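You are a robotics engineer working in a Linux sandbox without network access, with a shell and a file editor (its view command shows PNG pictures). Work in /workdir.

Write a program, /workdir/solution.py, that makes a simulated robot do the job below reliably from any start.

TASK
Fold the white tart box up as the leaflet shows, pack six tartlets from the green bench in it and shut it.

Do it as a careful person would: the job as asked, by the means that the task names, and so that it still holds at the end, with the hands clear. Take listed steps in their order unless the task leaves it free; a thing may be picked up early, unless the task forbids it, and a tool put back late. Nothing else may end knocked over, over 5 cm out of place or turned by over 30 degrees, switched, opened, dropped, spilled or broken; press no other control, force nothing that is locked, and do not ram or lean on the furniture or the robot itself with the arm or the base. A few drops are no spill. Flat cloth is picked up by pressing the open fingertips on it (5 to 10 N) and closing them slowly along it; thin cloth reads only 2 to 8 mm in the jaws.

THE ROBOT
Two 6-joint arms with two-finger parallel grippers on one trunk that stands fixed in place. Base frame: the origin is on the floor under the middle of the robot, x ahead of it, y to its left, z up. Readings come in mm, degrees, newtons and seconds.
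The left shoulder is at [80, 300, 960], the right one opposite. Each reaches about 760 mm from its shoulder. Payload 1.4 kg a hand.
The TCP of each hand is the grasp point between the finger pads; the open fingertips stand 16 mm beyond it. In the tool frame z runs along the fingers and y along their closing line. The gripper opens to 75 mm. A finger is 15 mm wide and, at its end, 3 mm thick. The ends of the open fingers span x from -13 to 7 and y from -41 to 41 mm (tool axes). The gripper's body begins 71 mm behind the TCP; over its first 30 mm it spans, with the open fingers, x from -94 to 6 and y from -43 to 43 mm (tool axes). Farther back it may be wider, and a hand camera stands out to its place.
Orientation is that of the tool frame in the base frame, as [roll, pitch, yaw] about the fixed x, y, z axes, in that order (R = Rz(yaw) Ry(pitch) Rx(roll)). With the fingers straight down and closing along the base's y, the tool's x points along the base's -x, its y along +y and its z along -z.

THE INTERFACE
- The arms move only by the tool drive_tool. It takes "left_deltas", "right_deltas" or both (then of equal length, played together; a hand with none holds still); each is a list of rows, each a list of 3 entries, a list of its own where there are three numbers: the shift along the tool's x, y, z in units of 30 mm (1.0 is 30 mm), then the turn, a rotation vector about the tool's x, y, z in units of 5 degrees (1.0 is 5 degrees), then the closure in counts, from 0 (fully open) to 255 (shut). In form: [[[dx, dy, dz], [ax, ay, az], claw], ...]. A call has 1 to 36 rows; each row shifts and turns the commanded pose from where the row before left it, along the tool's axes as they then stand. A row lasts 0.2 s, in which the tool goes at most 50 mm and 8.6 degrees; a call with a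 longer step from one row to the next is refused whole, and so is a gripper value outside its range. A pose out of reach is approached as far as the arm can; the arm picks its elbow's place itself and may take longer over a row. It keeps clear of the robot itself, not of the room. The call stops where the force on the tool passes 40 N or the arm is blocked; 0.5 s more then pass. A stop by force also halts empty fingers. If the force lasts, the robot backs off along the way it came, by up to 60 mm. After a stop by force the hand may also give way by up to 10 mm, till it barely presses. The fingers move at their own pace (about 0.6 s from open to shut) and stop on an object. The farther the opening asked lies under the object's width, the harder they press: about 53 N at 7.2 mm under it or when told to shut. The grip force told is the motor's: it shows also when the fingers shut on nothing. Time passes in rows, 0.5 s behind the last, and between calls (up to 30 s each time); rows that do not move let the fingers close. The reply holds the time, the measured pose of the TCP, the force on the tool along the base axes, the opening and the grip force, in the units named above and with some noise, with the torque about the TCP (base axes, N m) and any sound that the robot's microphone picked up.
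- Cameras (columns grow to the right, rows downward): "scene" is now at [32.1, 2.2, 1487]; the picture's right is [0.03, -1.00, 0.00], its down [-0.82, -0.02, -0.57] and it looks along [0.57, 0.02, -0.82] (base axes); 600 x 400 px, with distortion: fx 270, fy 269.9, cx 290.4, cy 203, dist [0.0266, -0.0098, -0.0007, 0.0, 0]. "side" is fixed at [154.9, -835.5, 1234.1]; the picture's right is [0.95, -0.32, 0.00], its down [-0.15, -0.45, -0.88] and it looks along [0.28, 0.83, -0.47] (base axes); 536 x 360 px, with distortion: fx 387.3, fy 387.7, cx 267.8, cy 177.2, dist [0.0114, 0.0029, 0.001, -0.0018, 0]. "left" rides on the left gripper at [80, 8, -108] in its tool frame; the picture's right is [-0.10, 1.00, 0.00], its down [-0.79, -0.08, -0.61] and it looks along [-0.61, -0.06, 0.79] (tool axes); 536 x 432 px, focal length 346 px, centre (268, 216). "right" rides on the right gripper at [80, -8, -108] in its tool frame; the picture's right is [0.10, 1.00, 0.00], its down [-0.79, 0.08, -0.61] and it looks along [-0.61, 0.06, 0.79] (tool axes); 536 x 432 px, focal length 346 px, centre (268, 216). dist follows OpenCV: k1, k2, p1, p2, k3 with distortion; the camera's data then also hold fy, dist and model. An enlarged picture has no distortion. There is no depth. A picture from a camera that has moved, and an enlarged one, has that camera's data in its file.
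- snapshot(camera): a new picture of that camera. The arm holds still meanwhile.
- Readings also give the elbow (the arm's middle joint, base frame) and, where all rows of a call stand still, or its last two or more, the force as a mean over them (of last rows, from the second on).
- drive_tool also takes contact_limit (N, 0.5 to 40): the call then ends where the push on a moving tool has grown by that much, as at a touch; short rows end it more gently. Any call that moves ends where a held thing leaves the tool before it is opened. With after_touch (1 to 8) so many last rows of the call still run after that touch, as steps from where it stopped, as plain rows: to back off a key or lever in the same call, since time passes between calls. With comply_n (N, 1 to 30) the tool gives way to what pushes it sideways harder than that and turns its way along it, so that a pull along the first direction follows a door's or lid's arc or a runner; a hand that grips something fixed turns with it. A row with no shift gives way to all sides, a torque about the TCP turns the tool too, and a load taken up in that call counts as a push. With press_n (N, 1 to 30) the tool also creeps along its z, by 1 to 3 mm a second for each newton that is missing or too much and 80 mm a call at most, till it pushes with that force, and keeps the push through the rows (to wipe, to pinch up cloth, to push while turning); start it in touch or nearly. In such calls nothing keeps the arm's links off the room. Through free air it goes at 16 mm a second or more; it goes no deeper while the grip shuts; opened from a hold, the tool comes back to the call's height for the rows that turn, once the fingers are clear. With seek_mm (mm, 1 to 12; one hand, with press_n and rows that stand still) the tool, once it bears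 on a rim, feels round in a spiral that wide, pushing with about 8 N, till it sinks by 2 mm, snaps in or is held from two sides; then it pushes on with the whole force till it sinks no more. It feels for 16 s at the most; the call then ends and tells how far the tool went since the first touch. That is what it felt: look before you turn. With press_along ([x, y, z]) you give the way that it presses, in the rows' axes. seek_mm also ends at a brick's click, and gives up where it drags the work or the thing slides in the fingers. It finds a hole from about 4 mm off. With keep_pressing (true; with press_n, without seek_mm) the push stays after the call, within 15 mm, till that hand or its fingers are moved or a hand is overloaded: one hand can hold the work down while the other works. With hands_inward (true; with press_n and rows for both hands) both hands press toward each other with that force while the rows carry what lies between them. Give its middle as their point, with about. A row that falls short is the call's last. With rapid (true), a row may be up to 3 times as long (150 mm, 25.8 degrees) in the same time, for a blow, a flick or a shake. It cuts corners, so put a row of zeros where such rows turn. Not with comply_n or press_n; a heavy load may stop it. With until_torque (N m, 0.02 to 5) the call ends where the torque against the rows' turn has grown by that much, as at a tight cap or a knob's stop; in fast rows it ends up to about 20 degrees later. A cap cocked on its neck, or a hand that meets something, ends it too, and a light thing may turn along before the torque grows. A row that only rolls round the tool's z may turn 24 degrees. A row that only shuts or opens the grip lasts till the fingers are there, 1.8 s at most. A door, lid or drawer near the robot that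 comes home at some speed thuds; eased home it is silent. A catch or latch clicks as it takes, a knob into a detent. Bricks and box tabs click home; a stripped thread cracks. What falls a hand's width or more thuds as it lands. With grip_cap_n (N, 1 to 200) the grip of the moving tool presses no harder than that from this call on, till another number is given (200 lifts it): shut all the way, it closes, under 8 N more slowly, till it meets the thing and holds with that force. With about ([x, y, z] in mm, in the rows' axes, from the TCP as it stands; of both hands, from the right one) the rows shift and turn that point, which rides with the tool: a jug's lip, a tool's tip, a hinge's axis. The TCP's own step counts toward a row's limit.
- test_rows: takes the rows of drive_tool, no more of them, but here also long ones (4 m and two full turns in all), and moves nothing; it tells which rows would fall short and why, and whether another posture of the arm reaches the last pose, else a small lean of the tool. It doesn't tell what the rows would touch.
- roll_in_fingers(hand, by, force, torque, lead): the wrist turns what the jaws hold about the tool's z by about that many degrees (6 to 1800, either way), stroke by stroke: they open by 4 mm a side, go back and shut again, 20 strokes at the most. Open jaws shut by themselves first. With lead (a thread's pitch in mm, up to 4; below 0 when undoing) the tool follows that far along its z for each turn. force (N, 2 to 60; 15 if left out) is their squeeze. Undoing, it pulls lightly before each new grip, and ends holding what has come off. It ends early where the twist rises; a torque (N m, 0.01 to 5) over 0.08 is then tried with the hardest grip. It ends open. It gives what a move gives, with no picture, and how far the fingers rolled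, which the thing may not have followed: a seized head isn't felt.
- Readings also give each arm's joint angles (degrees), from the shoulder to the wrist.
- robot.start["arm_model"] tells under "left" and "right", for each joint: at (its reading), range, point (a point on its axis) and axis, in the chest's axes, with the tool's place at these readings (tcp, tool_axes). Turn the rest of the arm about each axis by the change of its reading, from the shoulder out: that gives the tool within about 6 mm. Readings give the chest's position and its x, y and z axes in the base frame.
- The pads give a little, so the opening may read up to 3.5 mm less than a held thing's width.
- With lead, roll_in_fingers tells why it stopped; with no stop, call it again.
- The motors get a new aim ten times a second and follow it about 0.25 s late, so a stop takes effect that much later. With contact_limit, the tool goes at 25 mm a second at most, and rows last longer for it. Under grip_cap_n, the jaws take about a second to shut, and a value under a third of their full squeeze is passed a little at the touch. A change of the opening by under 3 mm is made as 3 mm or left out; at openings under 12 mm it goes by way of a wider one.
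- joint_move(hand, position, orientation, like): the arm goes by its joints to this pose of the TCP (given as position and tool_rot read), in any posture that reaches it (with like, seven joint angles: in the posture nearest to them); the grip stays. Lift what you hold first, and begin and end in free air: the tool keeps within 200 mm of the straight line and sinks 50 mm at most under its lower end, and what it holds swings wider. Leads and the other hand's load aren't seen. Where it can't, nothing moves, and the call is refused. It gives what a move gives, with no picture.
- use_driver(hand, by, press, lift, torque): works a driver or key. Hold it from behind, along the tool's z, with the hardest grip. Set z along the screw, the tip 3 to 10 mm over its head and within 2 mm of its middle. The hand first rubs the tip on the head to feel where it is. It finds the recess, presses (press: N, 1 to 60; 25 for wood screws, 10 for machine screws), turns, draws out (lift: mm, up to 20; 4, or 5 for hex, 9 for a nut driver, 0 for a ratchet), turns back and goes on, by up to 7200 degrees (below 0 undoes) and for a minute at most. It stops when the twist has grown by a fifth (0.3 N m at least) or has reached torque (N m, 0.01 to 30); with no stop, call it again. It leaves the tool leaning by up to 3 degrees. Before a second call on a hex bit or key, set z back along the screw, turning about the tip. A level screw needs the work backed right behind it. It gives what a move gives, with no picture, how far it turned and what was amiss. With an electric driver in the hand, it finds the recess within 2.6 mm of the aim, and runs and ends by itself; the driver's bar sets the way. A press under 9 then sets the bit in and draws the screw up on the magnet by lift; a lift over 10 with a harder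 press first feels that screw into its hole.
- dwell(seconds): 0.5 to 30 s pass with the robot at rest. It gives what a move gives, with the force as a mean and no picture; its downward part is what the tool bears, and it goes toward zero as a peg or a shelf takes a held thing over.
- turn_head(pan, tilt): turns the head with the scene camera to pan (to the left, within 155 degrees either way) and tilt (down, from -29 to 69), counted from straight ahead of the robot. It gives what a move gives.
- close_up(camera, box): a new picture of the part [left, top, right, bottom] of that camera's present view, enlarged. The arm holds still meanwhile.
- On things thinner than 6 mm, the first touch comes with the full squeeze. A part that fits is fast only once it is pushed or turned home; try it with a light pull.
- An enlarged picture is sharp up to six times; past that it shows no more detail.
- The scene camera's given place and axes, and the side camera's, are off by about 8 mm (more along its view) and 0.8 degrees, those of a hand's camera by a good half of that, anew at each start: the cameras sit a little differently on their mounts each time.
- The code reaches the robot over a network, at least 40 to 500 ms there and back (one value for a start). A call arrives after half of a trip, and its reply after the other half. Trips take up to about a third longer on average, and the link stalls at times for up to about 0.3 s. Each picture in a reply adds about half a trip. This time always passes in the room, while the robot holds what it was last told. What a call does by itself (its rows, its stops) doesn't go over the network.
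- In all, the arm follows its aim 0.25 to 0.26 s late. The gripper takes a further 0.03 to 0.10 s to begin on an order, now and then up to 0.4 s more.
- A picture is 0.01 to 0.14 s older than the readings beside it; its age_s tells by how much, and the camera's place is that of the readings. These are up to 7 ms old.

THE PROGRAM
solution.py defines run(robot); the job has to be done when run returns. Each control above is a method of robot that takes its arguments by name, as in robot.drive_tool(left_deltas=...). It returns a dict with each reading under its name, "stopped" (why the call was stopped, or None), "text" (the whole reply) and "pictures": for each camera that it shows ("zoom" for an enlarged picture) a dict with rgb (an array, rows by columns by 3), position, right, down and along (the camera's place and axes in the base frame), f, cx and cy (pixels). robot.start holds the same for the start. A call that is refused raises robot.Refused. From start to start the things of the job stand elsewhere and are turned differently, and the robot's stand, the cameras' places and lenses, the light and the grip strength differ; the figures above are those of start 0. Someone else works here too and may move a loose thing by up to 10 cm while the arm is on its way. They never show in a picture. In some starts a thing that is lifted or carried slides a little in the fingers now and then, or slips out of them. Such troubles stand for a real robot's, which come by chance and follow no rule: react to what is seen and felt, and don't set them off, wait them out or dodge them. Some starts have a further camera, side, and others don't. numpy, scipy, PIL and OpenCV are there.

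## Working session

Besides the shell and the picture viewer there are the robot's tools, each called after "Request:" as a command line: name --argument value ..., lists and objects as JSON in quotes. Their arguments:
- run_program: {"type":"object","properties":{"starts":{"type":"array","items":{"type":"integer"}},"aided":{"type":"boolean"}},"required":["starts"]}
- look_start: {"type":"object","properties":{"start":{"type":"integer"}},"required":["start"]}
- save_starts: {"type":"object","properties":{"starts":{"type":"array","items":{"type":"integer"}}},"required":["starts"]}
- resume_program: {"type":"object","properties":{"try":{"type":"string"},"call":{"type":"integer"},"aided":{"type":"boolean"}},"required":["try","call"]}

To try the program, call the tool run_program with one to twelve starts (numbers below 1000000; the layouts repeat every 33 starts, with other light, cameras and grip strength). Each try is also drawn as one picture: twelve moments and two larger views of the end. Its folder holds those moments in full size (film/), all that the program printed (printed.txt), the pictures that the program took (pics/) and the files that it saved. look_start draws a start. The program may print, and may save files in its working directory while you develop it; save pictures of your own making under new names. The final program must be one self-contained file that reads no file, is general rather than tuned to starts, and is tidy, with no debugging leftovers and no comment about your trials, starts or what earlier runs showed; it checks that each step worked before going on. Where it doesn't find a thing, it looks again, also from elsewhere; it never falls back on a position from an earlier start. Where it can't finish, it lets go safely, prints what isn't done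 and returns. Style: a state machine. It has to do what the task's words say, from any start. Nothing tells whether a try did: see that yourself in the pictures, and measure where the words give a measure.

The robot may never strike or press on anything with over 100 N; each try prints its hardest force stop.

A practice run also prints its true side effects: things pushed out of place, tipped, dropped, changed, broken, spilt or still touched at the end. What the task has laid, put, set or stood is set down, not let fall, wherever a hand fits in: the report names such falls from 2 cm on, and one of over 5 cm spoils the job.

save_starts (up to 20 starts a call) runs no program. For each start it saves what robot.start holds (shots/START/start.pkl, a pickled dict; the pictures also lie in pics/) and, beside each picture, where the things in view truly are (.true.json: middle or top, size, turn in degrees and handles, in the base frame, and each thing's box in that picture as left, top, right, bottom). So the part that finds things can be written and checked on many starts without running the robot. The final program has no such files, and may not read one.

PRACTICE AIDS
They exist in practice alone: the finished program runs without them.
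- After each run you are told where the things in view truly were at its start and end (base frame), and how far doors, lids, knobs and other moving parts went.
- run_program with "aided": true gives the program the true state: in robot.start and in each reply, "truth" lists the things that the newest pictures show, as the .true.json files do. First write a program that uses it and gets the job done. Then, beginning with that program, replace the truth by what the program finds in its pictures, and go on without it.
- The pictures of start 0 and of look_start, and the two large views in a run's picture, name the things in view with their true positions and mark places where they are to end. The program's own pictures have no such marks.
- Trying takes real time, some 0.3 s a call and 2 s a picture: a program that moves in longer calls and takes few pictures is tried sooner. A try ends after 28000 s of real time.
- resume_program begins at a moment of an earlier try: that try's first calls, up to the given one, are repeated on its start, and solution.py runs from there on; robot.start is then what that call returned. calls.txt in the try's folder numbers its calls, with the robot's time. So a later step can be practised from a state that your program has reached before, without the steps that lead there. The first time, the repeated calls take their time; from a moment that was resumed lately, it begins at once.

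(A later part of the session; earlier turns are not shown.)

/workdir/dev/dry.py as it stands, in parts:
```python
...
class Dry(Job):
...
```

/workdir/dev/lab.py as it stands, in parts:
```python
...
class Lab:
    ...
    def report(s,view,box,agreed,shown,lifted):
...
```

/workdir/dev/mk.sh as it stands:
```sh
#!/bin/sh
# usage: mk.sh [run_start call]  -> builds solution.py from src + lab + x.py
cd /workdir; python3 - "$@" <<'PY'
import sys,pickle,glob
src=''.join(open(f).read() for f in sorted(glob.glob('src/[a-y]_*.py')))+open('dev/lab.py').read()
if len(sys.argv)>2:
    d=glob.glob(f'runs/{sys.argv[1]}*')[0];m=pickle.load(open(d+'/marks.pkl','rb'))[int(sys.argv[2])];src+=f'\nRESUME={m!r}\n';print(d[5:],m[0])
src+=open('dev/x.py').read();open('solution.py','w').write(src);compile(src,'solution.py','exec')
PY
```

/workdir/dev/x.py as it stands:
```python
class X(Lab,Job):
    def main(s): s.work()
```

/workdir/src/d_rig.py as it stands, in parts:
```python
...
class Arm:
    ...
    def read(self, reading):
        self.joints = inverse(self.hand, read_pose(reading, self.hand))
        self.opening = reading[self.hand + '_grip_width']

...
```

```bash
cd /workdir; cat src/g_fold.py
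```

```text
# ------------------------------------------------------------------ folding

SIDES = ('near side', 'far side')
WINGS = ('far wing', 'near wing')
LOCKED = {'front wall': 90, 'wall top': 83, 'inner wall': 97, 'near side': 89.5, 'far side': 89.5, 'near front ear': 90, 'far front ear': 90}
# Places for the box: farther from the robot than the bench asks for, y, and turn.
WORK_PLACES = [(0, -215, 180), (0, -215, 191), (0, -200, 172), (0, -235, 198), (0, -250, 174), (0, -175, 170), (-15, -250, 198), (15, -215, 191)]
PACKING_PLACES = [(0, -140, 176), (0, -140, 190), (0, -150, 165), (25, -140, 176), (-25, -140, 176), (0, -110, 182), (0, -175, 176)]
INNER_WALL = ('inner wall', (-25, 0, 25), 46, 5)
# The way of the leading fingertip that rolls the front wall over: inward of the crease, height, tilt, opening.
RAISE = [(-135, 40, 52, 0), (-124, 9, 52, 0), (-71, 9, 52, 0), (-65, 24, 52, 0), (-54, 42, 53, 10), (-39, 56, 54, 22), (-23, 64, 55, 30),
         (-6, 68, 55, 34), (12, 67, 52, 38)]
RAISE_AGAIN = [(-60, 85, 50, 56), (-45, 75, 50, 56), (-30, 68, 50, 56), (10, 69, 50, 56), (17, 69, 50, 56), (26, 70, 48, 54)]
ROLL = [(24, 62, 44, 46), (33, 50, 28, 47), (35, 40, 12, 46), (32, 30, 0, 42)]
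SQUEEZE = [(28, 31, 0, 32), (22, 31, 0, 25), (16, 30, 0, 18), (10, 30, 0, 10)]


class Folding(Hands):
    """The leaflet's steps. Card springs back, so each crease is taken well past where it is to stand, and held there."""

    def work_places(self):
        x = min(max(self.edge + 68, 365), np.interp(-215, PLAN_Y, self.left.fence) - 165)
        return [lying(x + more, y, yaw) for more, y, yaw in WORK_PLACES]

    def packing_places(self):
        return [lying(max(self.edge + 90, 400) + more, y, yaw) for more, y, yaw in PACKING_PLACES]

    def plan_prise(self, name, spots, span, inset):
        """Where the jaws stand astride a panel, how far they can tip, the panel's extent and their opening."""
        arm, crease, angle = self.right, self.box.crease(name), self.box.angles[name]
        extent = span * cos(angle) + CARD / 2 * sin(angle)
        width = min(extent + inset + 10, OPEN)
        level = -np.degrees(CARD / width) - .9
        other, things = self.other(arm), self.standing(*hanging_on(name))

        def most_tilt(choice):
            T = crease @ astride(level, -inset, width, *choice)
            room = arm.leeway([T, T @ shift(z=-55), shift(x=-14) @ T], width, other, things)
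            if room <= 3:
                return None
            tilt = next((k for k in range(5, 60, 5) if arm.room(crease @ astride(k, -inset, extent, *choice), extent, other, things) <= 3), 60)
            return tilt - 5, min(room, 10)

        def score(choice):
            found = most_tilt(choice)
            return found and sum(found) - .2 * abs(choice[1]) - .02 * abs(choice[0])

        choice = best([(a, lean, flip) for a in spots for lean in (0, -15, 15) for flip in (1, -1)], score, 'lifting the ' + name)
        return choice, level, most_tilt(choice)[0], extent, width

    def prise(self, name, spots, span, inset):
        """Lifts a panel that lies on the bench: the jaws take it from its crease to its edge, and the hand tips inward."""
        arm, crease, angle = self.right, self.box.crease(name), self.box.angles[name]
        choice, level, tilt, extent, width = self.plan_prise(name, spots, span, inset)
        forces = (21, 14) if angle < 15 else (13, 10)
        log('prise', name, angle, choice, tilt)
        T, height = crease @ astride(level, -inset, width, *choice), span * sin(angle)
        self.approach(arm, T @ shift(z=-height - 40), T @ shift(z=-height - 12), width)
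        self.expect(self.box.bent({name: max(angle + 12, 20)}), name)
        T = shift(z=-3) @ T
        self.move(arm, T @ shift(z=-8), rest=0)
        self.move(arm, [T, (T, None, -forces[0] * UP)], step=5)
        self.move(arm, T, width=0, rest=5, grip_cap_n=15)
        if angle < 10 and arm.opening > extent + inset:
            self.show(arm, 'stalled')
            self.move(arm, T, width=extent + inset - 4, push=-forces[0] / 3 * UP, rest=3, grip_cap_n=15, yielding=True)
            self.move(arm, [(T, None, -forces[0] * UP), (T, 0)], rest=3, grip_cap_n=15, yielding=True)
        held = arm.opening
        self.show(arm, 'held')
        if held > extent - 11:
            inner = -inset + (width - held) / 2
            self.move(arm, [(shift(z=-3) @ crease @ astride(k, inner, held, *choice), 0, -np.interp(k, [20, 45], forces) * UP)
                            for k in np.r_[np.arange(level + 4, tilt, 4), tilt]], rest=0, twist=9, grip_cap_n=15, yielding=True)
        self.show(arm, 'tilted')
        self.move(arm, [(shift(z=6) @ arm.aim, None, (0, 0, 0)), (shift(z=10) @ arm.aim, min(arm.opening + 16, OPEN))],
                  width=min(arm.opening + 4, OPEN), grip_cap_n=200, yielding=True)
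        self.move(arm, T @ shift(z=-55), twist=8, rest=0)

    def plan_pinch(self, name, place):
        """How to close the jaws on a side that stands a little open, and how far it can be folded with the box at place."""
        arm, crease, angle, span = self.right, self.box.crease(name), self.box.angles[name], WIDTHS[name]
        moved, other, plans = self.box.moved(place).crease(name), self.other(arm), []
        for ahead in 0, 12, 24, 34, 44, 52, 58:
            start = angle + ahead
            if angle < 15 or start > max(95, angle):
                continue
            lowest = max(5 * cos(ahead) / sin(angle), (4 + (span * sin(ahead) + 11) * cos(start)) / sin(start))
            for choice in [(a, lean, flip) for a in (0, -40, 40) for lean in (0, -15, 15, -30, 30) for flip in (1, -1)]:
                overlap = min(span * cos(ahead) - lowest - .12 * abs(choice[1]), 26)
                if overlap < 13:
                    continue
                closing = [jaws_at_edge(crease, span, start, skew, overlap, choice) for skew in np.linspace(ahead, 0, 8)]
                entry = closing[0][0]
                room = arm.leeway([entry, entry @ shift(z=-45), closing[-1]], closing[0][1] + 19, other)
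                if room <= 3:
                    continue
                top = next((a for a in range(80, 155, 5) if arm.room(moved @ along_panel(a, span - overlap, *choice), 3, other) <= 3), 155) - 5
                if top >= 120:
                    value = top + min(room, 10) + .5 * min(overlap, 20) - .2 * ahead - .15 * abs(choice[1]) - .03 * abs(choice[0])
                    plans.append((value, (start, top, closing, (span - overlap, *choice))))
        return max(plans, key=lambda plan: plan[0])[1] if plans else None

    def raise_side(self, name):
        """Prises a side up till the jaws can pinch it; pinched, it takes the box to its work place and is folded."""
        arm, place = self.right, self.work_places()[0]
        plan = self.plan_pinch(name, place)
        if plan is None:
            return self.prise(name, (0, -40, 40), WIDTHS[name], 6)
        start, top, closing, grip = plan
        log('fold', name, start, top, np.round(grip))
        here, there, upright = self.box.crease(name), self.box.moved(place).crease(name), max(start, 80)

        def arc(crease, first, last, count):
            return [crease @ along_panel(a, *grip) for a in np.linspace(first, last, count)]

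        poses, widths = zip(*closing)
        self.approach(arm, poses[0] @ shift(z=-45), poses[0] @ shift(z=-30), widths[0] + 19)
        self.expect(self.box.bent({name: sprung(upright)}), name)
        self.move(arm, poses[0], step=6)
        self.move(arm, [(poses[0], widths[0] + 8)] + list(zip(poses[:1] + poses, widths + (0,))), rest=3, yielding=True)
        self.check_pinch(arm, name)
        self.expect(self.box.moved(place).bent({name: sprung(top) + 3}), *hanging_on(name))
        self.move(arm, arc(here, start, upright, 6) + arc(there, upright, upright, 1), step=14, twist=5)
        self.move(arm, arc(there, upright, top, 10), twist=8)
        self.take(self.robot.dwell(seconds=12))
        self.show(arm, 'top')
        self.move(arm, arc(there, top, 83, 9), twist=8)
        self.let_go(arm, 30, -50 * arm.aim[:3, 2])

    def ear_pose(self, name, angle, side_angle, flip, lean):
        crease = self.box.bent({PANELS[name][0]: side_angle}).crease(name)
        upward = np.sign(crease[2, 1])
        return crease @ along_panel(angle, 41, upward * 29, (90 + lean) * upward, flip)

    def ear_entry(self, name, ahead, side, *grip):
        """The pose in which the open jaws come down on an ear as it stands."""
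        angle, halfway = self.box.angles[name], (self.box.angles[PANELS[name][0]] + side) / 2
        return pose(self.ear_pose(name, angle + ahead / 3, halfway, *grip)[:3, 3], self.ear_pose(name, angle + ahead, side, *grip)[:3, :3])

    def plan_ear(self, name, target, sides):
        """How to pinch an ear from above and turn it to target, and the poses that this takes."""
        arm, angle = self.right, self.box.angles[name]

        def poses(choice):
            ahead, *grip = choice
            return [self.ear_pose(name, a, *grip) for a in np.linspace(angle + ahead, target, 9)] + [
                self.ear_pose(name, 85, *grip) @ shift(z=-40), self.ear_entry(name, *choice) @ shift(z=-42)]

        def score(choice):
            room = arm.leeway(poses(choice), 20)
            return min(room, 10) - .1 * choice[0] - .2 * abs(choice[1] - 86) - .15 * abs(choice[3]) if room > 2.5 else None

        choice = best([(ahead, side, flip, lean) for ahead in (0, 12, 24) for side in sides for flip in (1, -1) for lean in (0, -12, 12)],
                      score, 'folding the ' + name)
        return choice, poses(choice)

    def fold_ear(self, name, choice, target, seconds):
        """Turns an ear about its upright crease, while the other hand holds the box."""
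        arm, angle, side = self.right, self.box.angles[name], PANELS[name][0]
        ahead, *grip = choice
        log(name, angle, choice)
        T, entry = self.ear_pose(name, angle + ahead, *grip), self.ear_entry(name, *choice)
        width = 26 + abs(self.box.angles[side] - grip[0]) * .6 + ahead * .7
        self.approach(arm, entry @ shift(z=-42), entry @ shift(z=-30), width, confirm=False)
        self.move(arm, entry, step=6)
        self.move(arm, (T, 0), step=3, rest=3, yielding=True)
        self.check_pinch(arm, name)
        rest = sprung(target) + seconds / 4
        self.expect(self.box.bent({name: rest}), name, side)
        self.move(arm, [self.ear_pose(name, a, *grip) for a in np.linspace(angle + ahead, target, 21)], twist=8)
        self.take(self.robot.dwell(seconds=seconds))
        self.show(arm, 'top')
        self.move(arm, [self.ear_pose(name, a, *grip) for a in np.linspace(target, rest, 10)], twist=8)
        self.let_go(arm, 26, -45 * arm.aim[:3, 2])

    def fold_front_ear(self, name):
        def plan():
            spots = [(x, -152, CARD) for x in ((35, 0, -30) if name == 'far front ear' else (-60, -30, 0))]
            choice, poses = self.plan_ear(name, 150, (78, 86))
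            return choice, self.plan_press(self.left, apply(self.box.place, spots), self.right.sweep(poses, 20))

        if self.ready(plan, self.work_places(), SIDES):
            choice, T = plan()
            self.press(self.left, T, 10)
            self.look()
            self.fold_ear(name, choice, 150, 5)
            self.release(self.left)

    def fold_back_ear(self, name):
        def plan():
            walls = [wall for wall in (*SIDES, 'front wall') if wall != PANELS[name][0]]
            choice, poses = self.plan_ear(name, 155, (90,))
            return choice, self.plan_grip([self.left], walls, [(self.box.place, self.right.sweep(poses, 10))])

        if self.ready(plan, self.work_places(), SIDES):
            choice, grip = plan()
            self.grip(*grip)
            self.look()
            self.fold_ear(name, choice, 155, 15)
            self.let_go(self.left, 24, 50 * UP)

    def start_inner_wall(self):
        if self.ready(lambda: (self.plan_prise(*INNER_WALL), self.plan_roll()), self.work_places(), SIDES):
            self.prise(*INNER_WALL)

    def plan_upright(self, name, rival):
        """How the jaws stand astride a side with one fingertip on the floor: their pose when open, then their pose and opening
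        when they have set the side upright, and how far back they are clear of it."""
        arm, crease, span = self.right, self.box.crease(name), WIDTHS[name]
        things = self.standing(*hanging_on(name))
        inset, tilt = min(50, OPEN - 10 - span * cos(self.box.angles[name])), 8
        width = CARD / 2 + inset * cos(tilt) + span * cos(95 - tilt)

        def place(choice, opening):
            return shift(z=-2) @ crease @ astride(tilt, -inset, opening, *choice)

        def score(choice):
            room = min(arm.room(place(choice, OPEN), OPEN, rival, things), arm.room(place(choice, OPEN) @ shift(z=-75), OPEN))
            return min(room, 12) - .05 * abs(choice[1]) - .1 * abs(choice[0]) if room > 3 else None

        choice = best([(a, lean, flip) for a in (0, -20, -40) for lean in (0, -15, 15, -28, 28, -40, 40) for flip in (1, -1)],
                      score, 'holding the ' + name)
        return place(choice, OPEN), (place(choice, width), width), span / cos(choice[1])

    def rolling(self, points, lean):
        return [(self.box.crease('front wall') @ leading_tip(*point, 47, lean, 1), point[3]) for point in points]

    def raising(self):
        return RAISE if self.box.angles['front wall'] < 30 else RAISE_AGAIN

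    def plan_roll(self):
        """The left hand's lean for the roll, and the right hand's hold on the far side."""
        def score(lean):
            room = self.left.leeway(self.rolling(self.raising() + ROLL + SQUEEZE, lean), None, None, tartlet_balls(self.tartlets))
            return min(room, 10) - .2 * abs(lean - 21) if room > 3.5 else None

        lean = best([15, 18, 21, 24, 27, 30], score, 'the front wall')
        self.plan_lock(self.left.sweep(self.rolling(SQUEEZE[-1:], lean), None), 4)
        return lean, self.plan_upright('far side', self.left.sweep(self.rolling(self.raising() + ROLL, lean), None))

    def roll_front(self):
        """The left hand shovels the front wall up, rolls the inner wall over the ears and squeezes the two together."""
        if not self.ready(self.plan_roll, self.work_places(), SIDES):
            return
        left, right, path = self.left, self.right, self.rolling
        lean, (T, upright, clear) = self.plan_roll()
        log('roll', lean)
        self.approach(right, T @ shift(z=-clear - 25), T @ shift(z=-clear - 10), OPEN)
        self.move(right, [T @ shift(z=-12), T, (T, None, -14 * UP)], step=8, rest=0)
        self.show(right, 'hold')
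        self.look()
        axes, way = self.box.crease('front wall')[:3, :3], self.raising()
        raising = [(*item, axes @ unit([-point[1], 0, -point[0]]) * 1.5) for item, point in zip(path(way, lean), way)]
        self.approach(left, raising[0][0], raising[0][0], raising[0][1], confirm=False)
        self.expect(self.box.bent({'front wall': 48, 'wall top': 25, 'inner wall': 62}), *hanging_on('front wall'))
        self.move(left, path(way[1:3], lean), step=9)
        self.move(left, raising[3:-1], step=9, twist=4, yielding=True)
        self.show(left, 'up')
        self.move(right, upright, step=2)
        self.move(left, raising[-1:], step=9, twist=4, yielding=True)
        for item, point in zip(path(ROLL, lean), ROLL):
            for _ in range(4):
                self.track(left, [item], 16, step=9, twist=4, yielding=True)
                if left.pose[2, 3] - left.aim[2, 3] < 6 or point[2] > 20:
                    break
            self.show(left, 'roll')
        self.move(left, left.aim, push=-4 * UP, yielding=True)
        self.move(right, right.aim, width=upright[1] + 7, yielding=True)
        for item in path(SQUEEZE, lean):
            self.move(left, [item], step=9, rest=2, yielding=True)
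        self.move(left, left.aim, width=0, push=(0, 0, 0), rest=4, yielding=True)
        self.check_pinch(left, 'rolled wall', 6, 11.5)
        self.let_go(right, OPEN, -70 * right.aim[:3, 2])
        self.mark('squeezed')
        self.lock_front()

    def plan_lock(self, rival, least):
        """Where the right fingertips press on the wall's top. Under load the command lies well beside the hand and needs room, too."""
        arm, crease = self.right, self.box.crease('front wall')

        def place(choice):
            along, roll, lean = choice
            return fingertips(apply(crease, [-3.5, along, 56]), crease[:3, :3] @ heading(roll), crease[:3, :3] @ [0, sin(lean), -cos(lean)])

        def score(choice):
            room, q = arm.leeway([place(choice), shift(z=40) @ place(choice)], 0, rival), arm.solve(place(choice))
            loaded = gap_between(arm.cover(q + arm.give(q) @ (-30 * UP), 0), rival) / 3 + 2
            return min(room, loaded, 8) - .02 * abs(choice[0]) - 3 * abs(sin(choice[1])) - .2 * choice[2] if room > least else None

        return place(best([(a, roll, lean) for a in (-55, -70, -85) for roll in range(0, 360, 30) for lean in (0, 8, 16)], score, 'the wall top'))

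    def lock_front(self):
        """The right hand presses on the rolled wall's top while the left one works the inner wall till both tabs click home."""
        left, right = self.left, self.right
        T = self.plan_lock(np.vstack([left.cover(q, 12) for q in (left.goal, left.joints)]), 0)
        slack, inward = self.box, -self.box.crease('front wall')[:3, 0]
        self.expect(self.box.bent(LOCKED))
        self.move(right, right.aim, width=0, rest=2)
        self.press(right, T, 20, confirm=False)
        if right.pose[2, 3] < T[2, 3] - 13:
            raise Setback('the fingertips missed the top of the front wall')
        for attempt in range(8):
            if self.clicks > 1:
                break
            if attempt == 1:
                self.move(left, shift(z=BENCH + 13 - apply(left.pose, [0, 0, TIP])[2]) @ left.aim, step=6, yielding=True)
            if attempt in (2, 4, 6):
                T = shift(*inward * {2: 2, 4: -5, 6: 3}[attempt]) @ T
                self.move(right, [(right.aim, None, (0, 0, 0)), shift(z=8) @ T], step=5)
                self.settle(right)
                self.move(right, [shift(z=-3) @ T, (shift(z=-3) @ T, None, -14 * UP)], step=5, rest=0)
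            self.move(left, left.aim, width=0, rest=5, grip_cap_n=200 if attempt % 2 else 5, yielding=True)
            self.move(right, right.aim, push=-28 * UP, rest=2)
            self.show(right, 'pressed')
            self.move(left, left.aim, width=12.5, rest=4, grip_cap_n=200, yielding=True)
            self.show(left, 'eased')
        self.before = slack
        self.release(right)
        self.let_go(left, 26 if self.clicks > 1 else 60, 55 * UP)

    def locked(self):
        return self.clicks > 1 and self.box.angles['front wall'] > 76

    def plan_back(self):
        """The right hand's poses that roll the tray, held by a side, from flat to upright over its back crease."""
        arm, box = self.right, self.box
        hinge = box.crease('back wall')

        def poses(choice, count):
            slide, wall, *grip = choice
            T = box.crease(wall) @ along_panel(90, 23, 0, *grip)
            return [hinge @ shift(-slide * min(a / 25, 1), 0, min(a / 4, 2)) @ spin([0, 1, 0], a) @ invert(hinge) @ T for a in np.linspace(0, 90, count)]

        def score(choice):
            room = arm.leeway(poses(choice, 7), 9, self.other(arm))
            return min(room, 12) - .1 * abs(choice[2]) - .02 * choice[0] if room > 3 else None

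        return poses(best([(slide, wall, lean, flip) for slide in (60, 120) for wall in SIDES for lean in (-30, -15, 15, 30) for flip in (1, -1)],
                          score, 'raising the back wall'), 19)

    def raise_back(self):
        """Rolls the tray over its back crease while the lid lies on the bench, and sets it down again."""
        if not self.ready(self.plan_back, self.work_places(), SIDES):
            return
        arm, poses = self.right, self.plan_back()
        self.grip(arm, poses[0])
        self.expect(self.box.bent({'back wall': 39}), 'back wall')
        arm.way_down = arm.aim
        self.move(arm, poses, step=14, twist=5)
        self.take(self.robot.dwell(seconds=20))
        self.show(arm, 'top')
        self.move(arm, poses[::-1], step=14, twist=5)
        self.let_go(arm, 24, 50 * UP)

    def plan_lid_fold(self, box, name, target, rival=None):
        """How the right hand pinches a wing from its upper end, or the flap from its edge: its pose by the panel's angle."""
        arm, start = self.right, box.angles[name]

        def place(choice, angle, part):
            _, tilt, along, lean, flip = choice
            crease = box.bent({'back wall': box.angles['back wall'] + tilt * part}).crease(name)
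            return crease @ along_panel(angle, 22 if name == 'flap' else 29, along, lean, flip)

        def poses(choice):
            path = [place(choice, np.interp(t, [0, 1], [start + choice[0], target]), t) for t in np.linspace(0, 1, 7)]
            return path + [path[0] @ shift(z=-50), place(choice, sprung(target), 0) @ shift(z=-45)]

        def score(choice):
            room = arm.leeway(poses(choice), 20, rival)
            return min(room, 10) - .15 * choice[0] - .06 * abs(choice[1]) - .02 * abs(choice[2]) if room > 3 else None

        if name == 'flap':
            grips = [(tilt, along, lean, flip) for tilt in (0, -15, -30) for along in (0, -40, 40) for lean in (0, -25, 25) for flip in (1, -1)]
        else:
            up = 1 if name == 'near wing' else -1
            grips = [(tilt, up * 38, up * lean, up) for tilt in (0, 15, 30) for lean in (72, 62, 82)]
        choice = best([(ahead, *grip) for ahead in (0, 15, 30) for grip in grips], score, 'folding the ' + name)
        return choice[0], lambda angle, part: place(choice, angle, part), poses(choice)

    def fold_on_lid(self, name, target, seconds):
        """Folds a wing or the flap, while the left hand holds the tray."""
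        arm, start = self.right, self.box.angles[name]
        ahead, place, _ = self.plan_lid_fold(self.box, name, target, self.other(arm))
        entry = pose(place(start + ahead / 3, 0)[:3, 3], place(start + ahead, 0)[:3, :3])
        self.approach(arm, entry @ shift(z=-50), entry @ shift(z=-32), 30 + .7 * ahead, confirm=False)
        self.move(arm, entry, step=6)
        self.move(arm, (place(start + ahead, 0), 0), step=3, rest=3, yielding=True)
        self.check_pinch(arm, name)
        rest = sprung(target) + seconds / 5
        self.expect(self.box.bent({name: rest}), name)
        self.move(arm, [place(np.interp(t, [0, 1], [start + ahead, target]), t) for t in np.linspace(0, 1, 20)], twist=8)
        self.take(self.robot.dwell(seconds=seconds))
        self.show(arm, 'top')
        self.move(arm, [place(np.interp(t, [0, 1], [rest, target]), t) for t in np.linspace(1, 0, 10)], twist=8)
        self.let_go(arm, 30, -45 * arm.aim[:3, 2])
        self.park(arm)

    def plan_wings(self, names):
        """Where the tray is held tipped for the wings, and the left hand's grip on it."""
        for more, y, yaw in (0, -160, 125), (-20, -160, 125), (0, -160, 115), (20, -160, 125), (-20, -190, 120):
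            tipped = lying(max(self.edge + 110, 432) + more, y, yaw) @ shift(y=-80) @ spin([1, 0, 0], 15) @ shift(y=80)
            with suppress(Setback):
                swept = np.vstack([self.right.sweep(self.plan_lid_fold(self.box.moved(tipped), name, 157)[2], 20) for name in names])
                return tipped, self.plan_grip([self.left], ['front wall'], [(tipped, swept), (self.packing_places()[0], None)])
        raise Setback('no pose of the hands will do for the wings')

    def fold_wings(self, names):
        """The left hand turns the tray and tips it forward, which brings the wings within the right hand's reach."""
        if not self.ready(partial(self.plan_wings, names), self.work_places() + self.packing_places(), SIDES):
            return
        tipped, grip = self.plan_wings(names)
        self.grip(*grip)
        self.carry(self.left, tipped)
        for name in names:
            self.look(lifted=True)
            self.fold_on_lid(name, 157, 30)
        self.look(lifted=True)
        self.carry(self.left, self.packing_places()[0])
        self.let_go(self.left, 24, 50 * UP)

    def fold_flap(self):
        def plan():
            swept = self.right.sweep(self.plan_lid_fold(self.box, 'flap', 124)[2], 20)
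            return self.plan_grip([self.left], ['front wall'], [(self.box.place, swept)])

        if self.ready(plan, self.packing_places(), (*SIDES, 'front wall')):
            self.grip(*plan())
            self.look()
            self.fold_on_lid('flap', 124, 1)
            self.let_go(self.left, 24, 50 * UP)
```

```bash
cd /workdir; cat src/h_pack.py; cat dev/lab.py; cat dev/f.sh
```

```text
# ------------------------------------------------------------------ the tartlets

SLOTS = np.array([(x, y, 0.) for x in (-57, 57, 0) for y in (-26, 31)])
BENCH_WIDTH, TRAY_WIDTH, HOLD_WIDTH = 68., 55., 47.
# The jaws close on a tartlet to a set opening, where its crust presses back with 1 to 3 N. A short last step keeps them from overshooting.
GRIP_WIDTHS = (48.7, 44.6)
TRAY_TILTS, BENCH_TILTS = (0, 8, 16, 24), (0, 8, 16, 24, 31, 38, 43, 46, 48.5, 50)


def round_tartlet(spot, ground, tilt, way):
    """The hand's pose round a tartlet: the fingers lean out by tilt along the heading way, and close level."""
    z = heading(way) * sin(tilt) - UP * cos(tilt)
    height = 3 + TIP * cos(tilt) + 7 * sin(tilt)
    return pose([*spot, ground + 14] - z * (height - 14) / cos(tilt), frame(z, -heading(way)))


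def hand_gap(arm, T, width, things):
    """The gap between things and an arm whose fingers are taken as the tapering plates that they are."""
    x, y, z = apply(invert(T), things[:, :3]).T
    out = np.abs(y) - width / 2
    heel, thickness = np.interp(z, [-56, -45, TIP], [-97, -64, -9]), np.interp(z, [-60, -15, TIP], [26, 7, 3])
    fingers = np.max([z - TIP, -71 - z, x - 7, .72 * (heel - x), -out, out - thickness], 0) - things[:, 3]
    return min(fingers.min(), gap_between(arm.balls(T, width)[FINGER_BALLS:], things))


class Packing(Folding):
    """Moving tartlets: out of the blank's way, and into the tray."""

    def on_floor(self, spot):
        return apply(invert(self.box.place), [*spot, BENCH])[:2]

    def in_tray(self, spot):
        return self.locked() and (np.abs(self.on_floor(spot)) < (100, 76)).all()

    def ground(self, spot):
        return BENCH + CARD * self.in_tray(spot)

    def opening_at(self, spot):
        return TRAY_WIDTH if self.in_tray(spot) else BENCH_WIDTH

    def slots(self):
        return apply(self.box.place, SLOTS)[:, :2]

    def seated(self, spot):
        return cdist([spot], self.slots()).min() < 14

    def in_the_way(self, spot, margin=0):
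        x, y = self.work_places()[0][:2, 3]
        return spot[0] < x + 230 + margin and spot[1] < y + 260 + margin

    def around(self, tartlets):
        """Balls on the box and on these tartlets."""
        rims = [apply(self.box.panel(name), RIM_POINT[RIM_PANEL == index]) for index, name in enumerate(NAMES)]
        card = np.vstack(rims + [self.box.points()])
        card = card[card[:, 2] > BENCH + 8]
        return np.vstack([np.c_[card, np.full(len(card), 2.)], tartlet_balls(tartlets) - [0, 0, 0, 2]])

    def others(self, spot):
        return [other for other in self.tartlets if other is not spot]

    def plan_hold(self, arm, spot, tilt, width, things):
        """The room that the hand has round a tartlet at spot, and its best heading there."""
        other, ground = self.other(arm), self.ground(spot)
        things = things[np.linalg.norm(things[:, :2] - spot, axis=1) < 260]

        def room(way):
            path = [shift(z=z) @ round_tartlet(spot, ground, tilt, way) for z in (0, 25, 65)]
            least = min(arm.leeway(path, width, other), 8)
            return least if least < 0 or not len(things) else min(least, *(hand_gap(arm, T, width, things) * .7 for T in path))

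        outward = bearing(spot - arm_base(arm.hand)[:2])
        return max((room(outward + swing) - abs(swing) / 400, outward + swing) for swing in range(-110, 111, 10))

    def plan_transfer(self, spot, targets, others):
        """The arm, tilt and headings with which a tartlet is best taken past others to one of the targets; None if there are none.
        After mishaps, reach to spare counts for more and the choice is varied."""
        things, plans, dice = self.around(others), [], np.random.default_rng(self.mishaps)
        for arm in self.left, self.right:
            for tilt in TRAY_TILTS if any(map(self.in_tray, [spot, *targets])) else BENCH_TILTS:
                room, way = self.plan_hold(arm, spot, tilt, self.opening_at(spot), things)
                T = round_tartlet(spot, self.ground(spot), tilt, way)
                outward = heading(bearing(spot - arm_base(arm.hand)[:2]))
                spare = np.mean([joint_room(arm.solve(shift(*more * outward) @ T)) > 1 for more in (5, 10, 15, 20)])
                merit = (2 + self.mishaps) * spare - tilt / 30 + dice.normal(0, min(self.mishaps, 3) / 2)
                for rank, target in enumerate(targets if room > 1 else []):
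                    room_there, way_there = self.plan_hold(arm, target, tilt, HOLD_WIDTH, things)
                    if room_there > (3.5 if self.in_tray(target) else 1):
                        plans.append((merit + min(room + 2, room_there, 7) - rank / 3, (arm, tilt, spot, way, target, way_there)))
        for _, plan in sorted(plans, key=lambda plan: -plan[0])[:12]:
            with suppress(Setback):
                self.carrying_path(*plan, things)
                return plan
        return None

    def free_spots(self, spot, gap):
        """Places on the bench that are this far from the box and well clear of the other tartlets."""
        grid = np.array([(x, y) for x in np.arange(self.edge + 42, 600, 18) for y in np.arange(-60, 420, 18.)])
        free = (cdist(grid, self.box.points()[:, :2]).min(1) > gap) & (cdist(grid, self.others(spot) + [(0, 0)]).min(1) > 78)
        return [place for place in grid[free] if self.on_bench(place, 36)]

    def carrying_path(self, arm, tilt, spot, way, target, way_there, things):
        """Poses from spot to target, each between them as low as lets the hand and the tartlet pass well over the things."""
        start, goal = round_tartlet(spot, self.ground(spot), tilt, way), round_tartlet(target, self.ground(target) + 1, tilt, way_there)
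        other, load = self.other(arm), tartlet_balls([spot], self.ground(spot))
        load[:, :3] = apply(invert(start), load[:, :3])
        line = [blend(start, goal, t) for t in np.linspace(0, 1, int(apart(start, goal)[0] / 14) + 2)]

        def gap(T):
            return min(hand_gap(arm, T, HOLD_WIDTH, things), gap_between(np.c_[apply(T, load[:, :3]), load[:, 3]], things))

        def lift(T):
            for least in 15, 10:
                for z in range(16, 135, 4):
                    if arm.room(shift(z=z) @ T, HOLD_WIDTH, other) > .8 and gap(shift(z=z) @ T) > least:
                        return z
            raise Setback('there is no clear way for the tartlet')

        path = [shift(z=z) @ T for z, T in zip(maximum_filter1d([lift(T) for T in line], 5), line)]
        if arm.leeway(path, HOLD_WIDTH, other) < .8 or min(map(gap, path)) < 8:
            raise Setback('there is no clear way for the tartlet')
        return [start] + path + [goal]

    def sight_tartlet(self, arm, spot):
        """The foot of the tartlet that should be at spot, as the hand's own camera sees it."""
        (view, _), ground = self.hand_view(arm), self.ground(spot)
        seen = tartlets_in(view, spot[0] + np.arange(-70, 70.), spot[1] + np.arange(-70, 70.), ground)
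        nearest = min(seen, key=lambda other: np.linalg.norm(other - spot), default=None)
        if nearest is None or np.linalg.norm(nearest - spot) > 18:
            raise Setback('the tartlet is not where it was')
        return tartlet_fit(view, np.r_[nearest, ground], 1)

    def sight_load(self, arm, foot):
        """The foot of the tartlet between the jaws, which should be at foot."""
        view, _ = self.hand_view(arm)
        _, redness, _, seen = view.plan(foot[0] + np.arange(-60, 61.), foot[1] + np.arange(-60, 61.), foot[2] + FILLING_HEIGHT)
        log(' red', 100 * fruit_in(redness, seen)[48:73, 48:73].mean())
        if fruit_in(redness, seen)[48:73, 48:73].mean() < .2:
            raise Setback('there is no tartlet between the jaws')
        for side in 1, -1:
            finger = [(x, side * (arm.opening / 2 + y), z) for x, y, z in ((7, -2, TIP + 2), (-13, -2, TIP + 2), (7, 8, TIP), (-60, -2, -45), (7, 30, -45))]
            cv2.fillConvexPoly(view.open, cv2.convexHull(view.project(apply(arm.pose, finger)).astype(np.int32)), 0)
        return tartlet_fit(view, foot, 2)

    def lower(self, arm, T):
        """Lets the hand down to T, with a stop just above it to work off the joints' lag. There their lead is taken away, or they would creep."""
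        self.move(arm, [shift(z=max(arm.aim[2, 3] - T[2, 3] - 4, 18)) @ T, shift(z=5) @ T], step=7)
        self.settle(arm, 3)
        self.move(arm, T, step=3)
        if arm.pose[2, 3] - T[2, 3] > 2:
            self.settle(arm, 1)
        arm.way[:] = 0
        self.move(arm, arm.aim, rest=0)

    def transfer(self, arm, tilt, spot, way, target, way_there):
        """Picks a tartlet up with a light grip, carries it low and sets it down."""
        log('transfer', arm.hand, tilt, spot, way, target, way_there)
        things, hover = self.around(self.others(spot)), round_tartlet(spot, self.ground(spot), tilt, way)
        self.reach(arm, shift(z=62 if self.in_tray(spot) else 42) @ hover, self.opening_at(spot))
        self.settle(arm)
        foot = self.sight_tartlet(arm, spot)
        log(' sight', foot - np.r_[spot, self.ground(spot)])
        start, *path, goal = self.carrying_path(arm, tilt, foot[:2], way, target, way_there, things)
        self.lower(arm, round_tartlet(foot[:2], foot[2], tilt, way))
        for width in GRIP_WIDTHS:
            self.move(arm, arm.aim, width=width, yielding=True)
        self.show(arm, 'picked')
        load = apply(invert(arm.pose), foot) * [1, 0, 1]
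        arm.way_down = path[-1:] + [goal]
        self.move(arm, path, step=16, twist=5, yielding=True)
        self.settle(arm)
        slide = (self.sight_load(arm, apply(arm.pose, load)) - apply(arm.pose, load)) * [1, 1, 0]
        arm.way_down = path[::-1] + [start]
        self.confirm()
        load += arm.pose[:3, :3].T @ slide * np.clip(np.linalg.norm(slide) / 10, .5, 1)
        log(' load', load, slide)
        arm.way_down = shift(*np.r_[target, self.ground(target) + 1] - apply(goal, load)) @ goal
        self.lower(arm, arm.way_down)
        self.show(arm, 'set')
        self.let_go(arm, TRAY_WIDTH, 62 * UP)
        self.show(arm, 'left')

    def vacancies(self, slots, others):
        """Where a tartlet can go: at each of these slots that is empty, or a little beside it if one of the others stands close."""
        others = others + [(0, 0)]
        empty = [slot for slot in slots if cdist([slot], others).min() > 38]
        steps = [self.box.place[:2, :2] @ (x, y) for x in range(-9, 10, 3) for y in range(-9, 10, 3)]
        places = [max((slot + step for step in steps),
                      key=lambda place: min(cdist([place], others).min(), 56) - np.linalg.norm(place - slot) / 3) for slot in empty]
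        return [place for place in places if cdist([place], others).min() > 50]

    def plan_room(self, margin=0):
        """A transfer of a tartlet from where the box is to be folded to a free part of the bench, or None."""
        for spot in sorted((spot for spot in self.tartlets if self.in_the_way(spot, margin)), key=lambda spot: -spot[1]):
            free = [place for place in self.free_spots(spot, 80) if not self.in_the_way(place, 35)]
            free.sort(key=lambda place: np.linalg.norm(place - spot) / 3 + abs(np.linalg.norm(place - arm_base('left')[:2]) - 400))
            if plan := self.plan_transfer(spot, free[:30:5], self.others(spot)):
                return plan
        return None

    def make_room(self):
        if not (plan := self.plan_room()):
            raise Setback('no hand can take the tartlets out of the way')
        self.transfer(*plan)

    def with_room(self, step):
        """Takes a step of the folding, unless a tartlet has come into its way and has to be moved first."""
        if plan := self.plan_room(-25):
            self.transfer(*plan)
        else:
            step()

    def plan_packing(self):
        """Makes sure that a hand fits at each slot once the slots before it are filled."""
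        for count, slot in enumerate(self.slots()):
            things = self.around(self.slots()[:count])
            if not any(self.plan_hold(arm, slot, tilt, HOLD_WIDTH, things)[0] > 4 for arm in (self.right, self.left) for tilt in TRAY_TILTS[::-1]):
                raise Setback('no pose of the hand will do for packing')

    def plan_relay(self, spot, targets, others):
        """A transfer to a place on the bench from where the tartlet can be taken on to one of the targets."""
        free = sorted(self.free_spots(spot, 62), key=lambda place: np.linalg.norm(place - arm_base('right')[:2] - (200, 0)))
        for place in free[:12:3]:
            if (plan := self.plan_transfer(spot, [place], others)) and self.plan_transfer(place, targets, others):
                return plan
        return None

    def pack_next(self):
        """Puts one more tartlet into the tray, at first into its corners; one that is too far off is first brought nearer."""
        loose = sorted((spot for spot in self.tartlets if not self.seated(spot)),
                       key=lambda spot: (not self.in_tray(spot), np.linalg.norm(spot - arm_base('right')[:2])))
        for slots in self.slots()[:4], self.slots():
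            for planner in self.plan_transfer, self.plan_relay:
                for spot in loose:
                    targets = self.vacancies(slots, self.others(spot))
                    if targets and (plan := planner(spot, targets, self.others(spot))):
                        return self.transfer(*plan)
        raise Setback('no hand can bring another tartlet to the box')

import pickle,zlib,time
LOG = open('log.txt', 'w')
np.set_printoptions(precision=1, suppress=True, linewidth=200)
def log(*a):
    if not a: return
    print(*[round(float(x),1) if isinstance(x,(float,np.floating)) else x for x in a], file=LOG); LOG.flush()
RESUME=None;TRACE=12
def short(k): return ''.join(x[0] for x in k.split())
class Counter:
    def __init__(s,robot,n): s._r=robot; s.n=n; s.start=robot.start; s.Refused=robot.Refused; s.known={}; s.B=None; s.tilt=0; s.tarts=[]; s.t=0; s.note(robot.start)
    def note(s,r):
        s.t=r.get('time',s.t)
        for t in r.get('truth',[]):
            if 'now' in t and 'tart box' in t['name']:
                s.known[t['name'][15:].replace('right','near').replace('left','far').replace('lid wing','wing').replace('lid flap','flap').replace('tuck ','')]=t['now']
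            if t['name']=='white tart box': s.B=pose([t['centre'][0],t['centre'][1],750],turn(UP,t['yaw'])) if t['tilt']<6 else pose(t['centre'],turn(UP,t['yaw'])@turn([1,0,0],t['tilt']))@shift(z=-1.4); s.tilt=t['tilt']
        ta=[t['centre']+[t['tilt']] for t in r.get('truth',[]) if t['name']=='tartlet']
        if ta: s.tarts=ta
        if r.get('stopped'): log('  !!',r['stopped'][:150])
        for l in r.get('text','').split('\n'):
            if any(k in l for k in('sound','hear','click','short','thud')): log('  !!',l[:160])
    def __getattr__(s,k):
        f=getattr(s._r,k)
        def g(**kw):
            s.n+=1; B=s.B; r=f(**kw); s.note(r)
            if 'pictures' in r and r['pictures']: s.pic=list(r['pictures'].values())[0]
            if B is not None and np.linalg.norm(s.B[:3,3]-B[:3,3])>TRACE: log('  ~moved',(s.B[:2,3]-B[:2,3]).round(),k,where())
            return r
        return g
def where(tb=None):
    import traceback
    return [f.name+':'+str(f.lineno) for f in (traceback.extract_tb(tb) if tb else traceback.extract_stack()) if f.name not in('g','send','move','run','main','<module>','withdraw','where','<lambda>','work') and 'solution' in f.filename][-3:]
KINDS=('Arm','Box','Lens')
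def dump(o):
    if type(o).__name__ in KINDS: return (type(o).__name__,{k:dump(v) for k,v in o.__dict__.items()})
    return o
def undump(o):
    if isinstance(o,tuple) and len(o)==2 and isinstance(o[0],str) and o[0] in KINDS:
        x=object.__new__(globals()[o[0]]); x.__dict__.update({k:undump(v) for k,v in o[1].items()}); return x
    return o
class Lab:
    "mixin for experiments: compares with the truth, marks for resuming"
    G=np.eye(4);verbose=False;watch=()
    def __init__(s,robot):
        s.marks={};s.looks=[];s.t0=time.time()
        if RESUME:
            d=pickle.loads(zlib.decompress(RESUME[1])); s.robot=Counter(robot,RESUME[0]); s.robot.known,s.robot.B,s.robot.tarts=d.pop('_truth')
            s.__dict__.update({k:undump(v) for k,v in d.items()}); s.reading=robot.start
        else: super().__init__(Counter(robot,0))
    def mark(s,name):
        d={k:dump(v) for k,v in s.__dict__.items() if k not in('robot','marks','reading','looks','result','t0','verbose','watch','setbacks','sightings')}; d['_truth']=(s.robot.known,s.robot.B,s.robot.tarts)
        s.marks[s.robot.n]=(s.robot.n,zlib.compress(pickle.dumps(d))); pickle.dump(s.marks,open('marks.pkl','wb')); log(f'@{s.robot.n}',name,f't={s.robot.t:.0f}/{time.time()-s.t0:.0f}')
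    def trouble(s,e):
        log('SETBACK',str(e)[:110],where(e.__traceback__),s.truth());s.setbacks=getattr(s,'setbacks',0)+1
        if s.setbacks>s.patience: raise SystemExit('patience')
    patience=5
    def truth(s):
        R=s.robot
        if R.B is None: return ''
        return f"box{R.B[:2,3].round()} y{bearing(R.B[:,0])%360:.0f} t{R.tilt:.0f} "+' '.join(f"{short(k)}={v:.0f}" for k,v in R.known.items() if (k in s.unsure or k in s.watch))
    def show(s,arm,tag=''):
        B=invert(s.box.place if s.robot.B is None else s.G@s.robot.B); M=arm.pose; w=arm.opening
        if tag in('picked','set','left'):
            t=np.array(s.robot.tarts);p=apply(s.G,t[:,:3]);i=np.linalg.norm(p-M[:3,3],axis=1).argmin();H=frame(UP,-M[:3,0])
            return log('   >',tag,'tart-tcp',H.T@(p[i]-M[:3,3]),'in box',apply(B,p[i]).round(),'tilt',t[i,3],'err',H.T@(M[:3,3]-arm.aim[:3,3]),'w',w,'g',s.reading[arm.hand+'_gripper_force'])
        log('   >',tag,arm.hand[0],'tips',apply(B@M,[0,w/2,16]).round(),apply(B@M,[0,-w/2,16]).round() if w>4 else '','err',(B[:3,:3]@(M[:3,3]-arm.aim[:3,3])).round(),'F',(B[:3,:3]@s.reading[arm.hand+'_ft_force']).round(),'w',w,'g',round(s.reading[arm.hand+'_gripper_force']),s.truth())
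    def note(s,arm,error,band):
        open('settle.txt','a').write(' '.join(map(str,[SIGN[arm.hand],*np.r_[arm.goal,error,band,arm.way,arm.trim.ravel()].round(2)]))+'\n')
    def adjust(s):
        super().adjust()
        if s.robot.B is not None: s.G=s.box.place@invert(s.robot.B)
    def report(s,view,box,agreed,shown,lifted):
        R=s.robot;T=None if R.B is None else Box(s.G@R.B,dict(R.known))
        pic={**R.pic,'rgb':cv2.imencode('.png',R.pic['rgb'])[1]}
        s.looks.append(dict(n=R.n,pic=pic,camera=view.camera,open=np.packbits(view.open>0),guess=dump(s.box),before=dump(s.before),unsure=s.unsure,lifted=lifted,truth=dump(T),found=dump(box)))
        pickle.dump(s.looks,open('looks.pkl','wb'))
        names=[k for k in NAMES if k in s.unsure or (T and abs(T.angles[k]-box.angles[k])>(4,8)[k in('wall top','inner wall')])]
        log(f' {"conf" if lifted=="confirm" else "look"}{R.n} {agreed/(shown+10):.2f}',box.place[:2,3].round(),round(bearing(box.place[:,0])%360),'e',offset(T.place,box.place)[[0,1,5]].round() if T else '',
            ' '.join(f"{short(k)}={box.angles[k]:.0f}"+(f"({T.angles[k]:.0f})" if T else '') for k in names))

def run(robot):
    s=X(robot)
    try: s.main()
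    except (Exception,SystemExit) as e: log('FAILED',repr(e)[:200],where(e.__traceback__))
#!/bin/sh
# f.sh run_start from-regex to-regex [grep -v]
cd /workdir; sed 's/  */ /g; s/\[ /[/g; s/ \]/]/g; s/\.\([] ]\)/\1/g; s/ t0//; s/tips //' runs/$1/log.txt | awk -v a="$2" -v b="$3" '$0~a{p=1} p{print} p&&$0~b{exit}' | grep -v -E "^ conf|!! right hand would|!! left hand would${4:+|$4}" | cut -c1-${W:-160}
```

```bash
cd /workdir; sed -i 's/    def main(s): s.work()/    watch=()\n    def main(s): s.work()/' dev/x.py; cat dev/x.py; sh dev/mk.sh; python3 dev/dry.py 0 2>&1 | tail -5; ls runs | tail -30 | tr '\n' ' '
```

```text
class X(Lab,Job):
    watch=()
    def main(s): s.work()
  File "<string>", line 743, in move
  File "/workdir/dev/dry.py", line 19, in send
    if k.get('grip_cap_n')==TARTLET_GRIP: s.hold=43;arm.squeeze=3
                            ^^^^^^^^^^^^
NameError: name 'TARTLET_GRIP' is not defined
098_start6 098_start7 098_start8 099_start0 099_start1 099_start11 099_start14 099_start15 099_start16 099_start17 099_start18 099_start19 099_start2 099_start7 099_start8 100_start1 100_start14 100_start19 100_start2 101_start1 101_start19 101_start2 102_start1 102_start14 102_start19 102_start8 103_start14 103_start8 104_start14 104_start8 
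```

```bash
cd /workdir; cat dev/dry.py
```

```text
# kinematic dry run of the whole job over saved layouts: arms go where they are told, looks return what is expected
import os;os.environ['OMP_NUM_THREADS']=os.environ['OPENBLAS_NUM_THREADS']='1'
import glob,sys,json,pickle,time,traceback
exec(''.join(open(f).read() for f in sorted(glob.glob('/workdir/src/[a-y]_*.py'))))
np.set_printoptions(precision=0,suppress=True,linewidth=200)
V='-v' in sys.argv
def log(*a):
    if not a: return
    if V: print('   ',*[round(float(x),1) if isinstance(x,(float,np.floating)) else x for x in a])
EDGE=json.load(open('/workdir/dev/edges.json'))
class Fake:
    class Refused(Exception): pass
    def __getattr__(s,k): return lambda **kw:{'text':'every row is in reach'}
class Dry(Job):
    def __init__(s,n,dx=0,seed=0):
        s.dx=dx;s.dice=np.random.default_rng(seed+n);s.seen=None;s.brought=0;r=Fake();r.start=pickle.load(open(f'/workdir/shots/{n}/start.pkl','rb'));super().__init__(r);s.n=n;s.rows=0;s.bad=[]
    def send(s,arm,commands,**k):
        arm.joints=arm.goal.copy();s.rows+=len(commands)+3
        if k.get('grip_cap_n')==TARTLET_GRIP: s.hold=43;arm.squeeze=3
        if k.get('grip_cap_n')==15: s.hold=50
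        if k.get('grip_cap_n')==200: s.hold=2.2
        if k.get('grip_cap_n')==5: s.clicks=2
        arm.opening=max(arm.width,getattr(s,'hold',2.2))
    def jump(s,arm,T): arm.goal=arm.joints=arm.solve(T);arm.adrift=False
    def take(s,r):pass
    def show(s,*a):pass
    def note(s,*a):pass
    def sight_load(s,arm,foot):return foot
    def mark(s,n):log('@',n)
    def confirm(s):pass
    def check_pinch(s,*a):pass
    def find_tartlets(s):pass
    def sight_tartlet(s,arm,spot):return np.r_[spot,s.ground(spot)]
    def look(s,lifted=False):
        if s.before is not None and apart(s.before.place,s.box.place)[0]>3 and not lifted:
            s.brought+=1;s.box=s.box.moved(shift(*s.dice.normal(0,5,2))@s.box.place@spin(UP,s.dice.normal(0,2.2)))
        s.before,s.unsure=None,()
    def prise(s,name,*a):
        super().prise(name,*a);s.box=s.box.bent({name:max(s.box.angles[name],23)})
    def transfer(s,*a):
        super().transfer(*a);s.tartlets=[t if t is not a[2] else a[4].copy() for t in s.tartlets];s.moves.append(a[0].hand[0]+str(a[1])+('' if s.in_tray(a[4]) else 'b'))
    def trouble(s,e):
        s.bad.append((s.states()[s.state].goal,str(e),[f.name for f in traceback.extract_tb(e.__traceback__)][1:4]));raise SystemExit
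    def survey(s):
        t=json.load(open(glob.glob(f'/workdir/shots/{s.n}/pics/*scene*.true.json')[0]));t=t if isinstance(t,list) else t.get('things',t)
        b=[x for x in t if x['name']=='white tart box'][0];s.box=Box(lying(*b['centre'][:2],b['yaw']));s.moves=[]
        s.tartlets=[np.array(x['centre'][:2]) for x in t if x['name']=='tartlet'];s.edge,fence=EDGE[str(s.n)]
        s.edge+=s.dx;fence+=s.dx;s.box=s.box.moved(shift(s.dx)@s.box.place);s.tartlets=[t+[s.dx,0] for t in s.tartlets]
        s.left.fence=s.right.fence=np.where(np.abs(PLAN_Y-b['centre'][1])<230,fence,s.edge+550)
        s.bench=(PLAN_X[:,None]>s.edge)&(PLAN_X[:,None]<s.left.fence)&(PLAN_Y<480);s.surveyed=True
_print=print
def print(*a):
    if not str(a[0]).startswith(('Setback','The box')): _print(*a)
def one(a):
    n,dx,seed=(list(map(int,a.split(':')))+[0,0])[:3]
    s=Dry(n,dx,seed);t=time.time()
    try: s.work()
    except SystemExit: pass
    print(a,s.edge,f'{time.time()-t:.0f}s rows {s.rows} brought {s.brought}',' '.join(s.moves),s.bad or 'ok');sys.stdout.flush()
import multiprocessing as mp
jobs=[a for a in sys.argv[1:] if a[0].isdigit()] or [str(i) for i in range(20)]
if len(jobs)==1: one(jobs[0])
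else:
    with mp.Pool(2) as p: p.map(one,jobs,1)
```

```bash
cd /workdir; python3 - <<'E'
s=open('dev/dry.py').read()
s=s.replace("        if k.get('grip_cap_n')==TARTLET_GRIP: s.hold=43;arm.squeeze=3\n","")
s=s.replace("class Dry(Job):\n","class Dry(Job):\n    def report(s,*a):pass\n")
open('dev/dry.py','w').write(s)
E
timeout 500 python3 dev/dry.py 0 11 2>&1 | tail -5
```

```text
0 298 41s rows 3812 brought 2 r24 l8 l24 l24b r16 l24 l24b r0 ok
11 286 72s rows 4236 brought 3 l8b l43b l8b l24b r16 l8 l24 l24b r16 l24 l0b r0 ok
```

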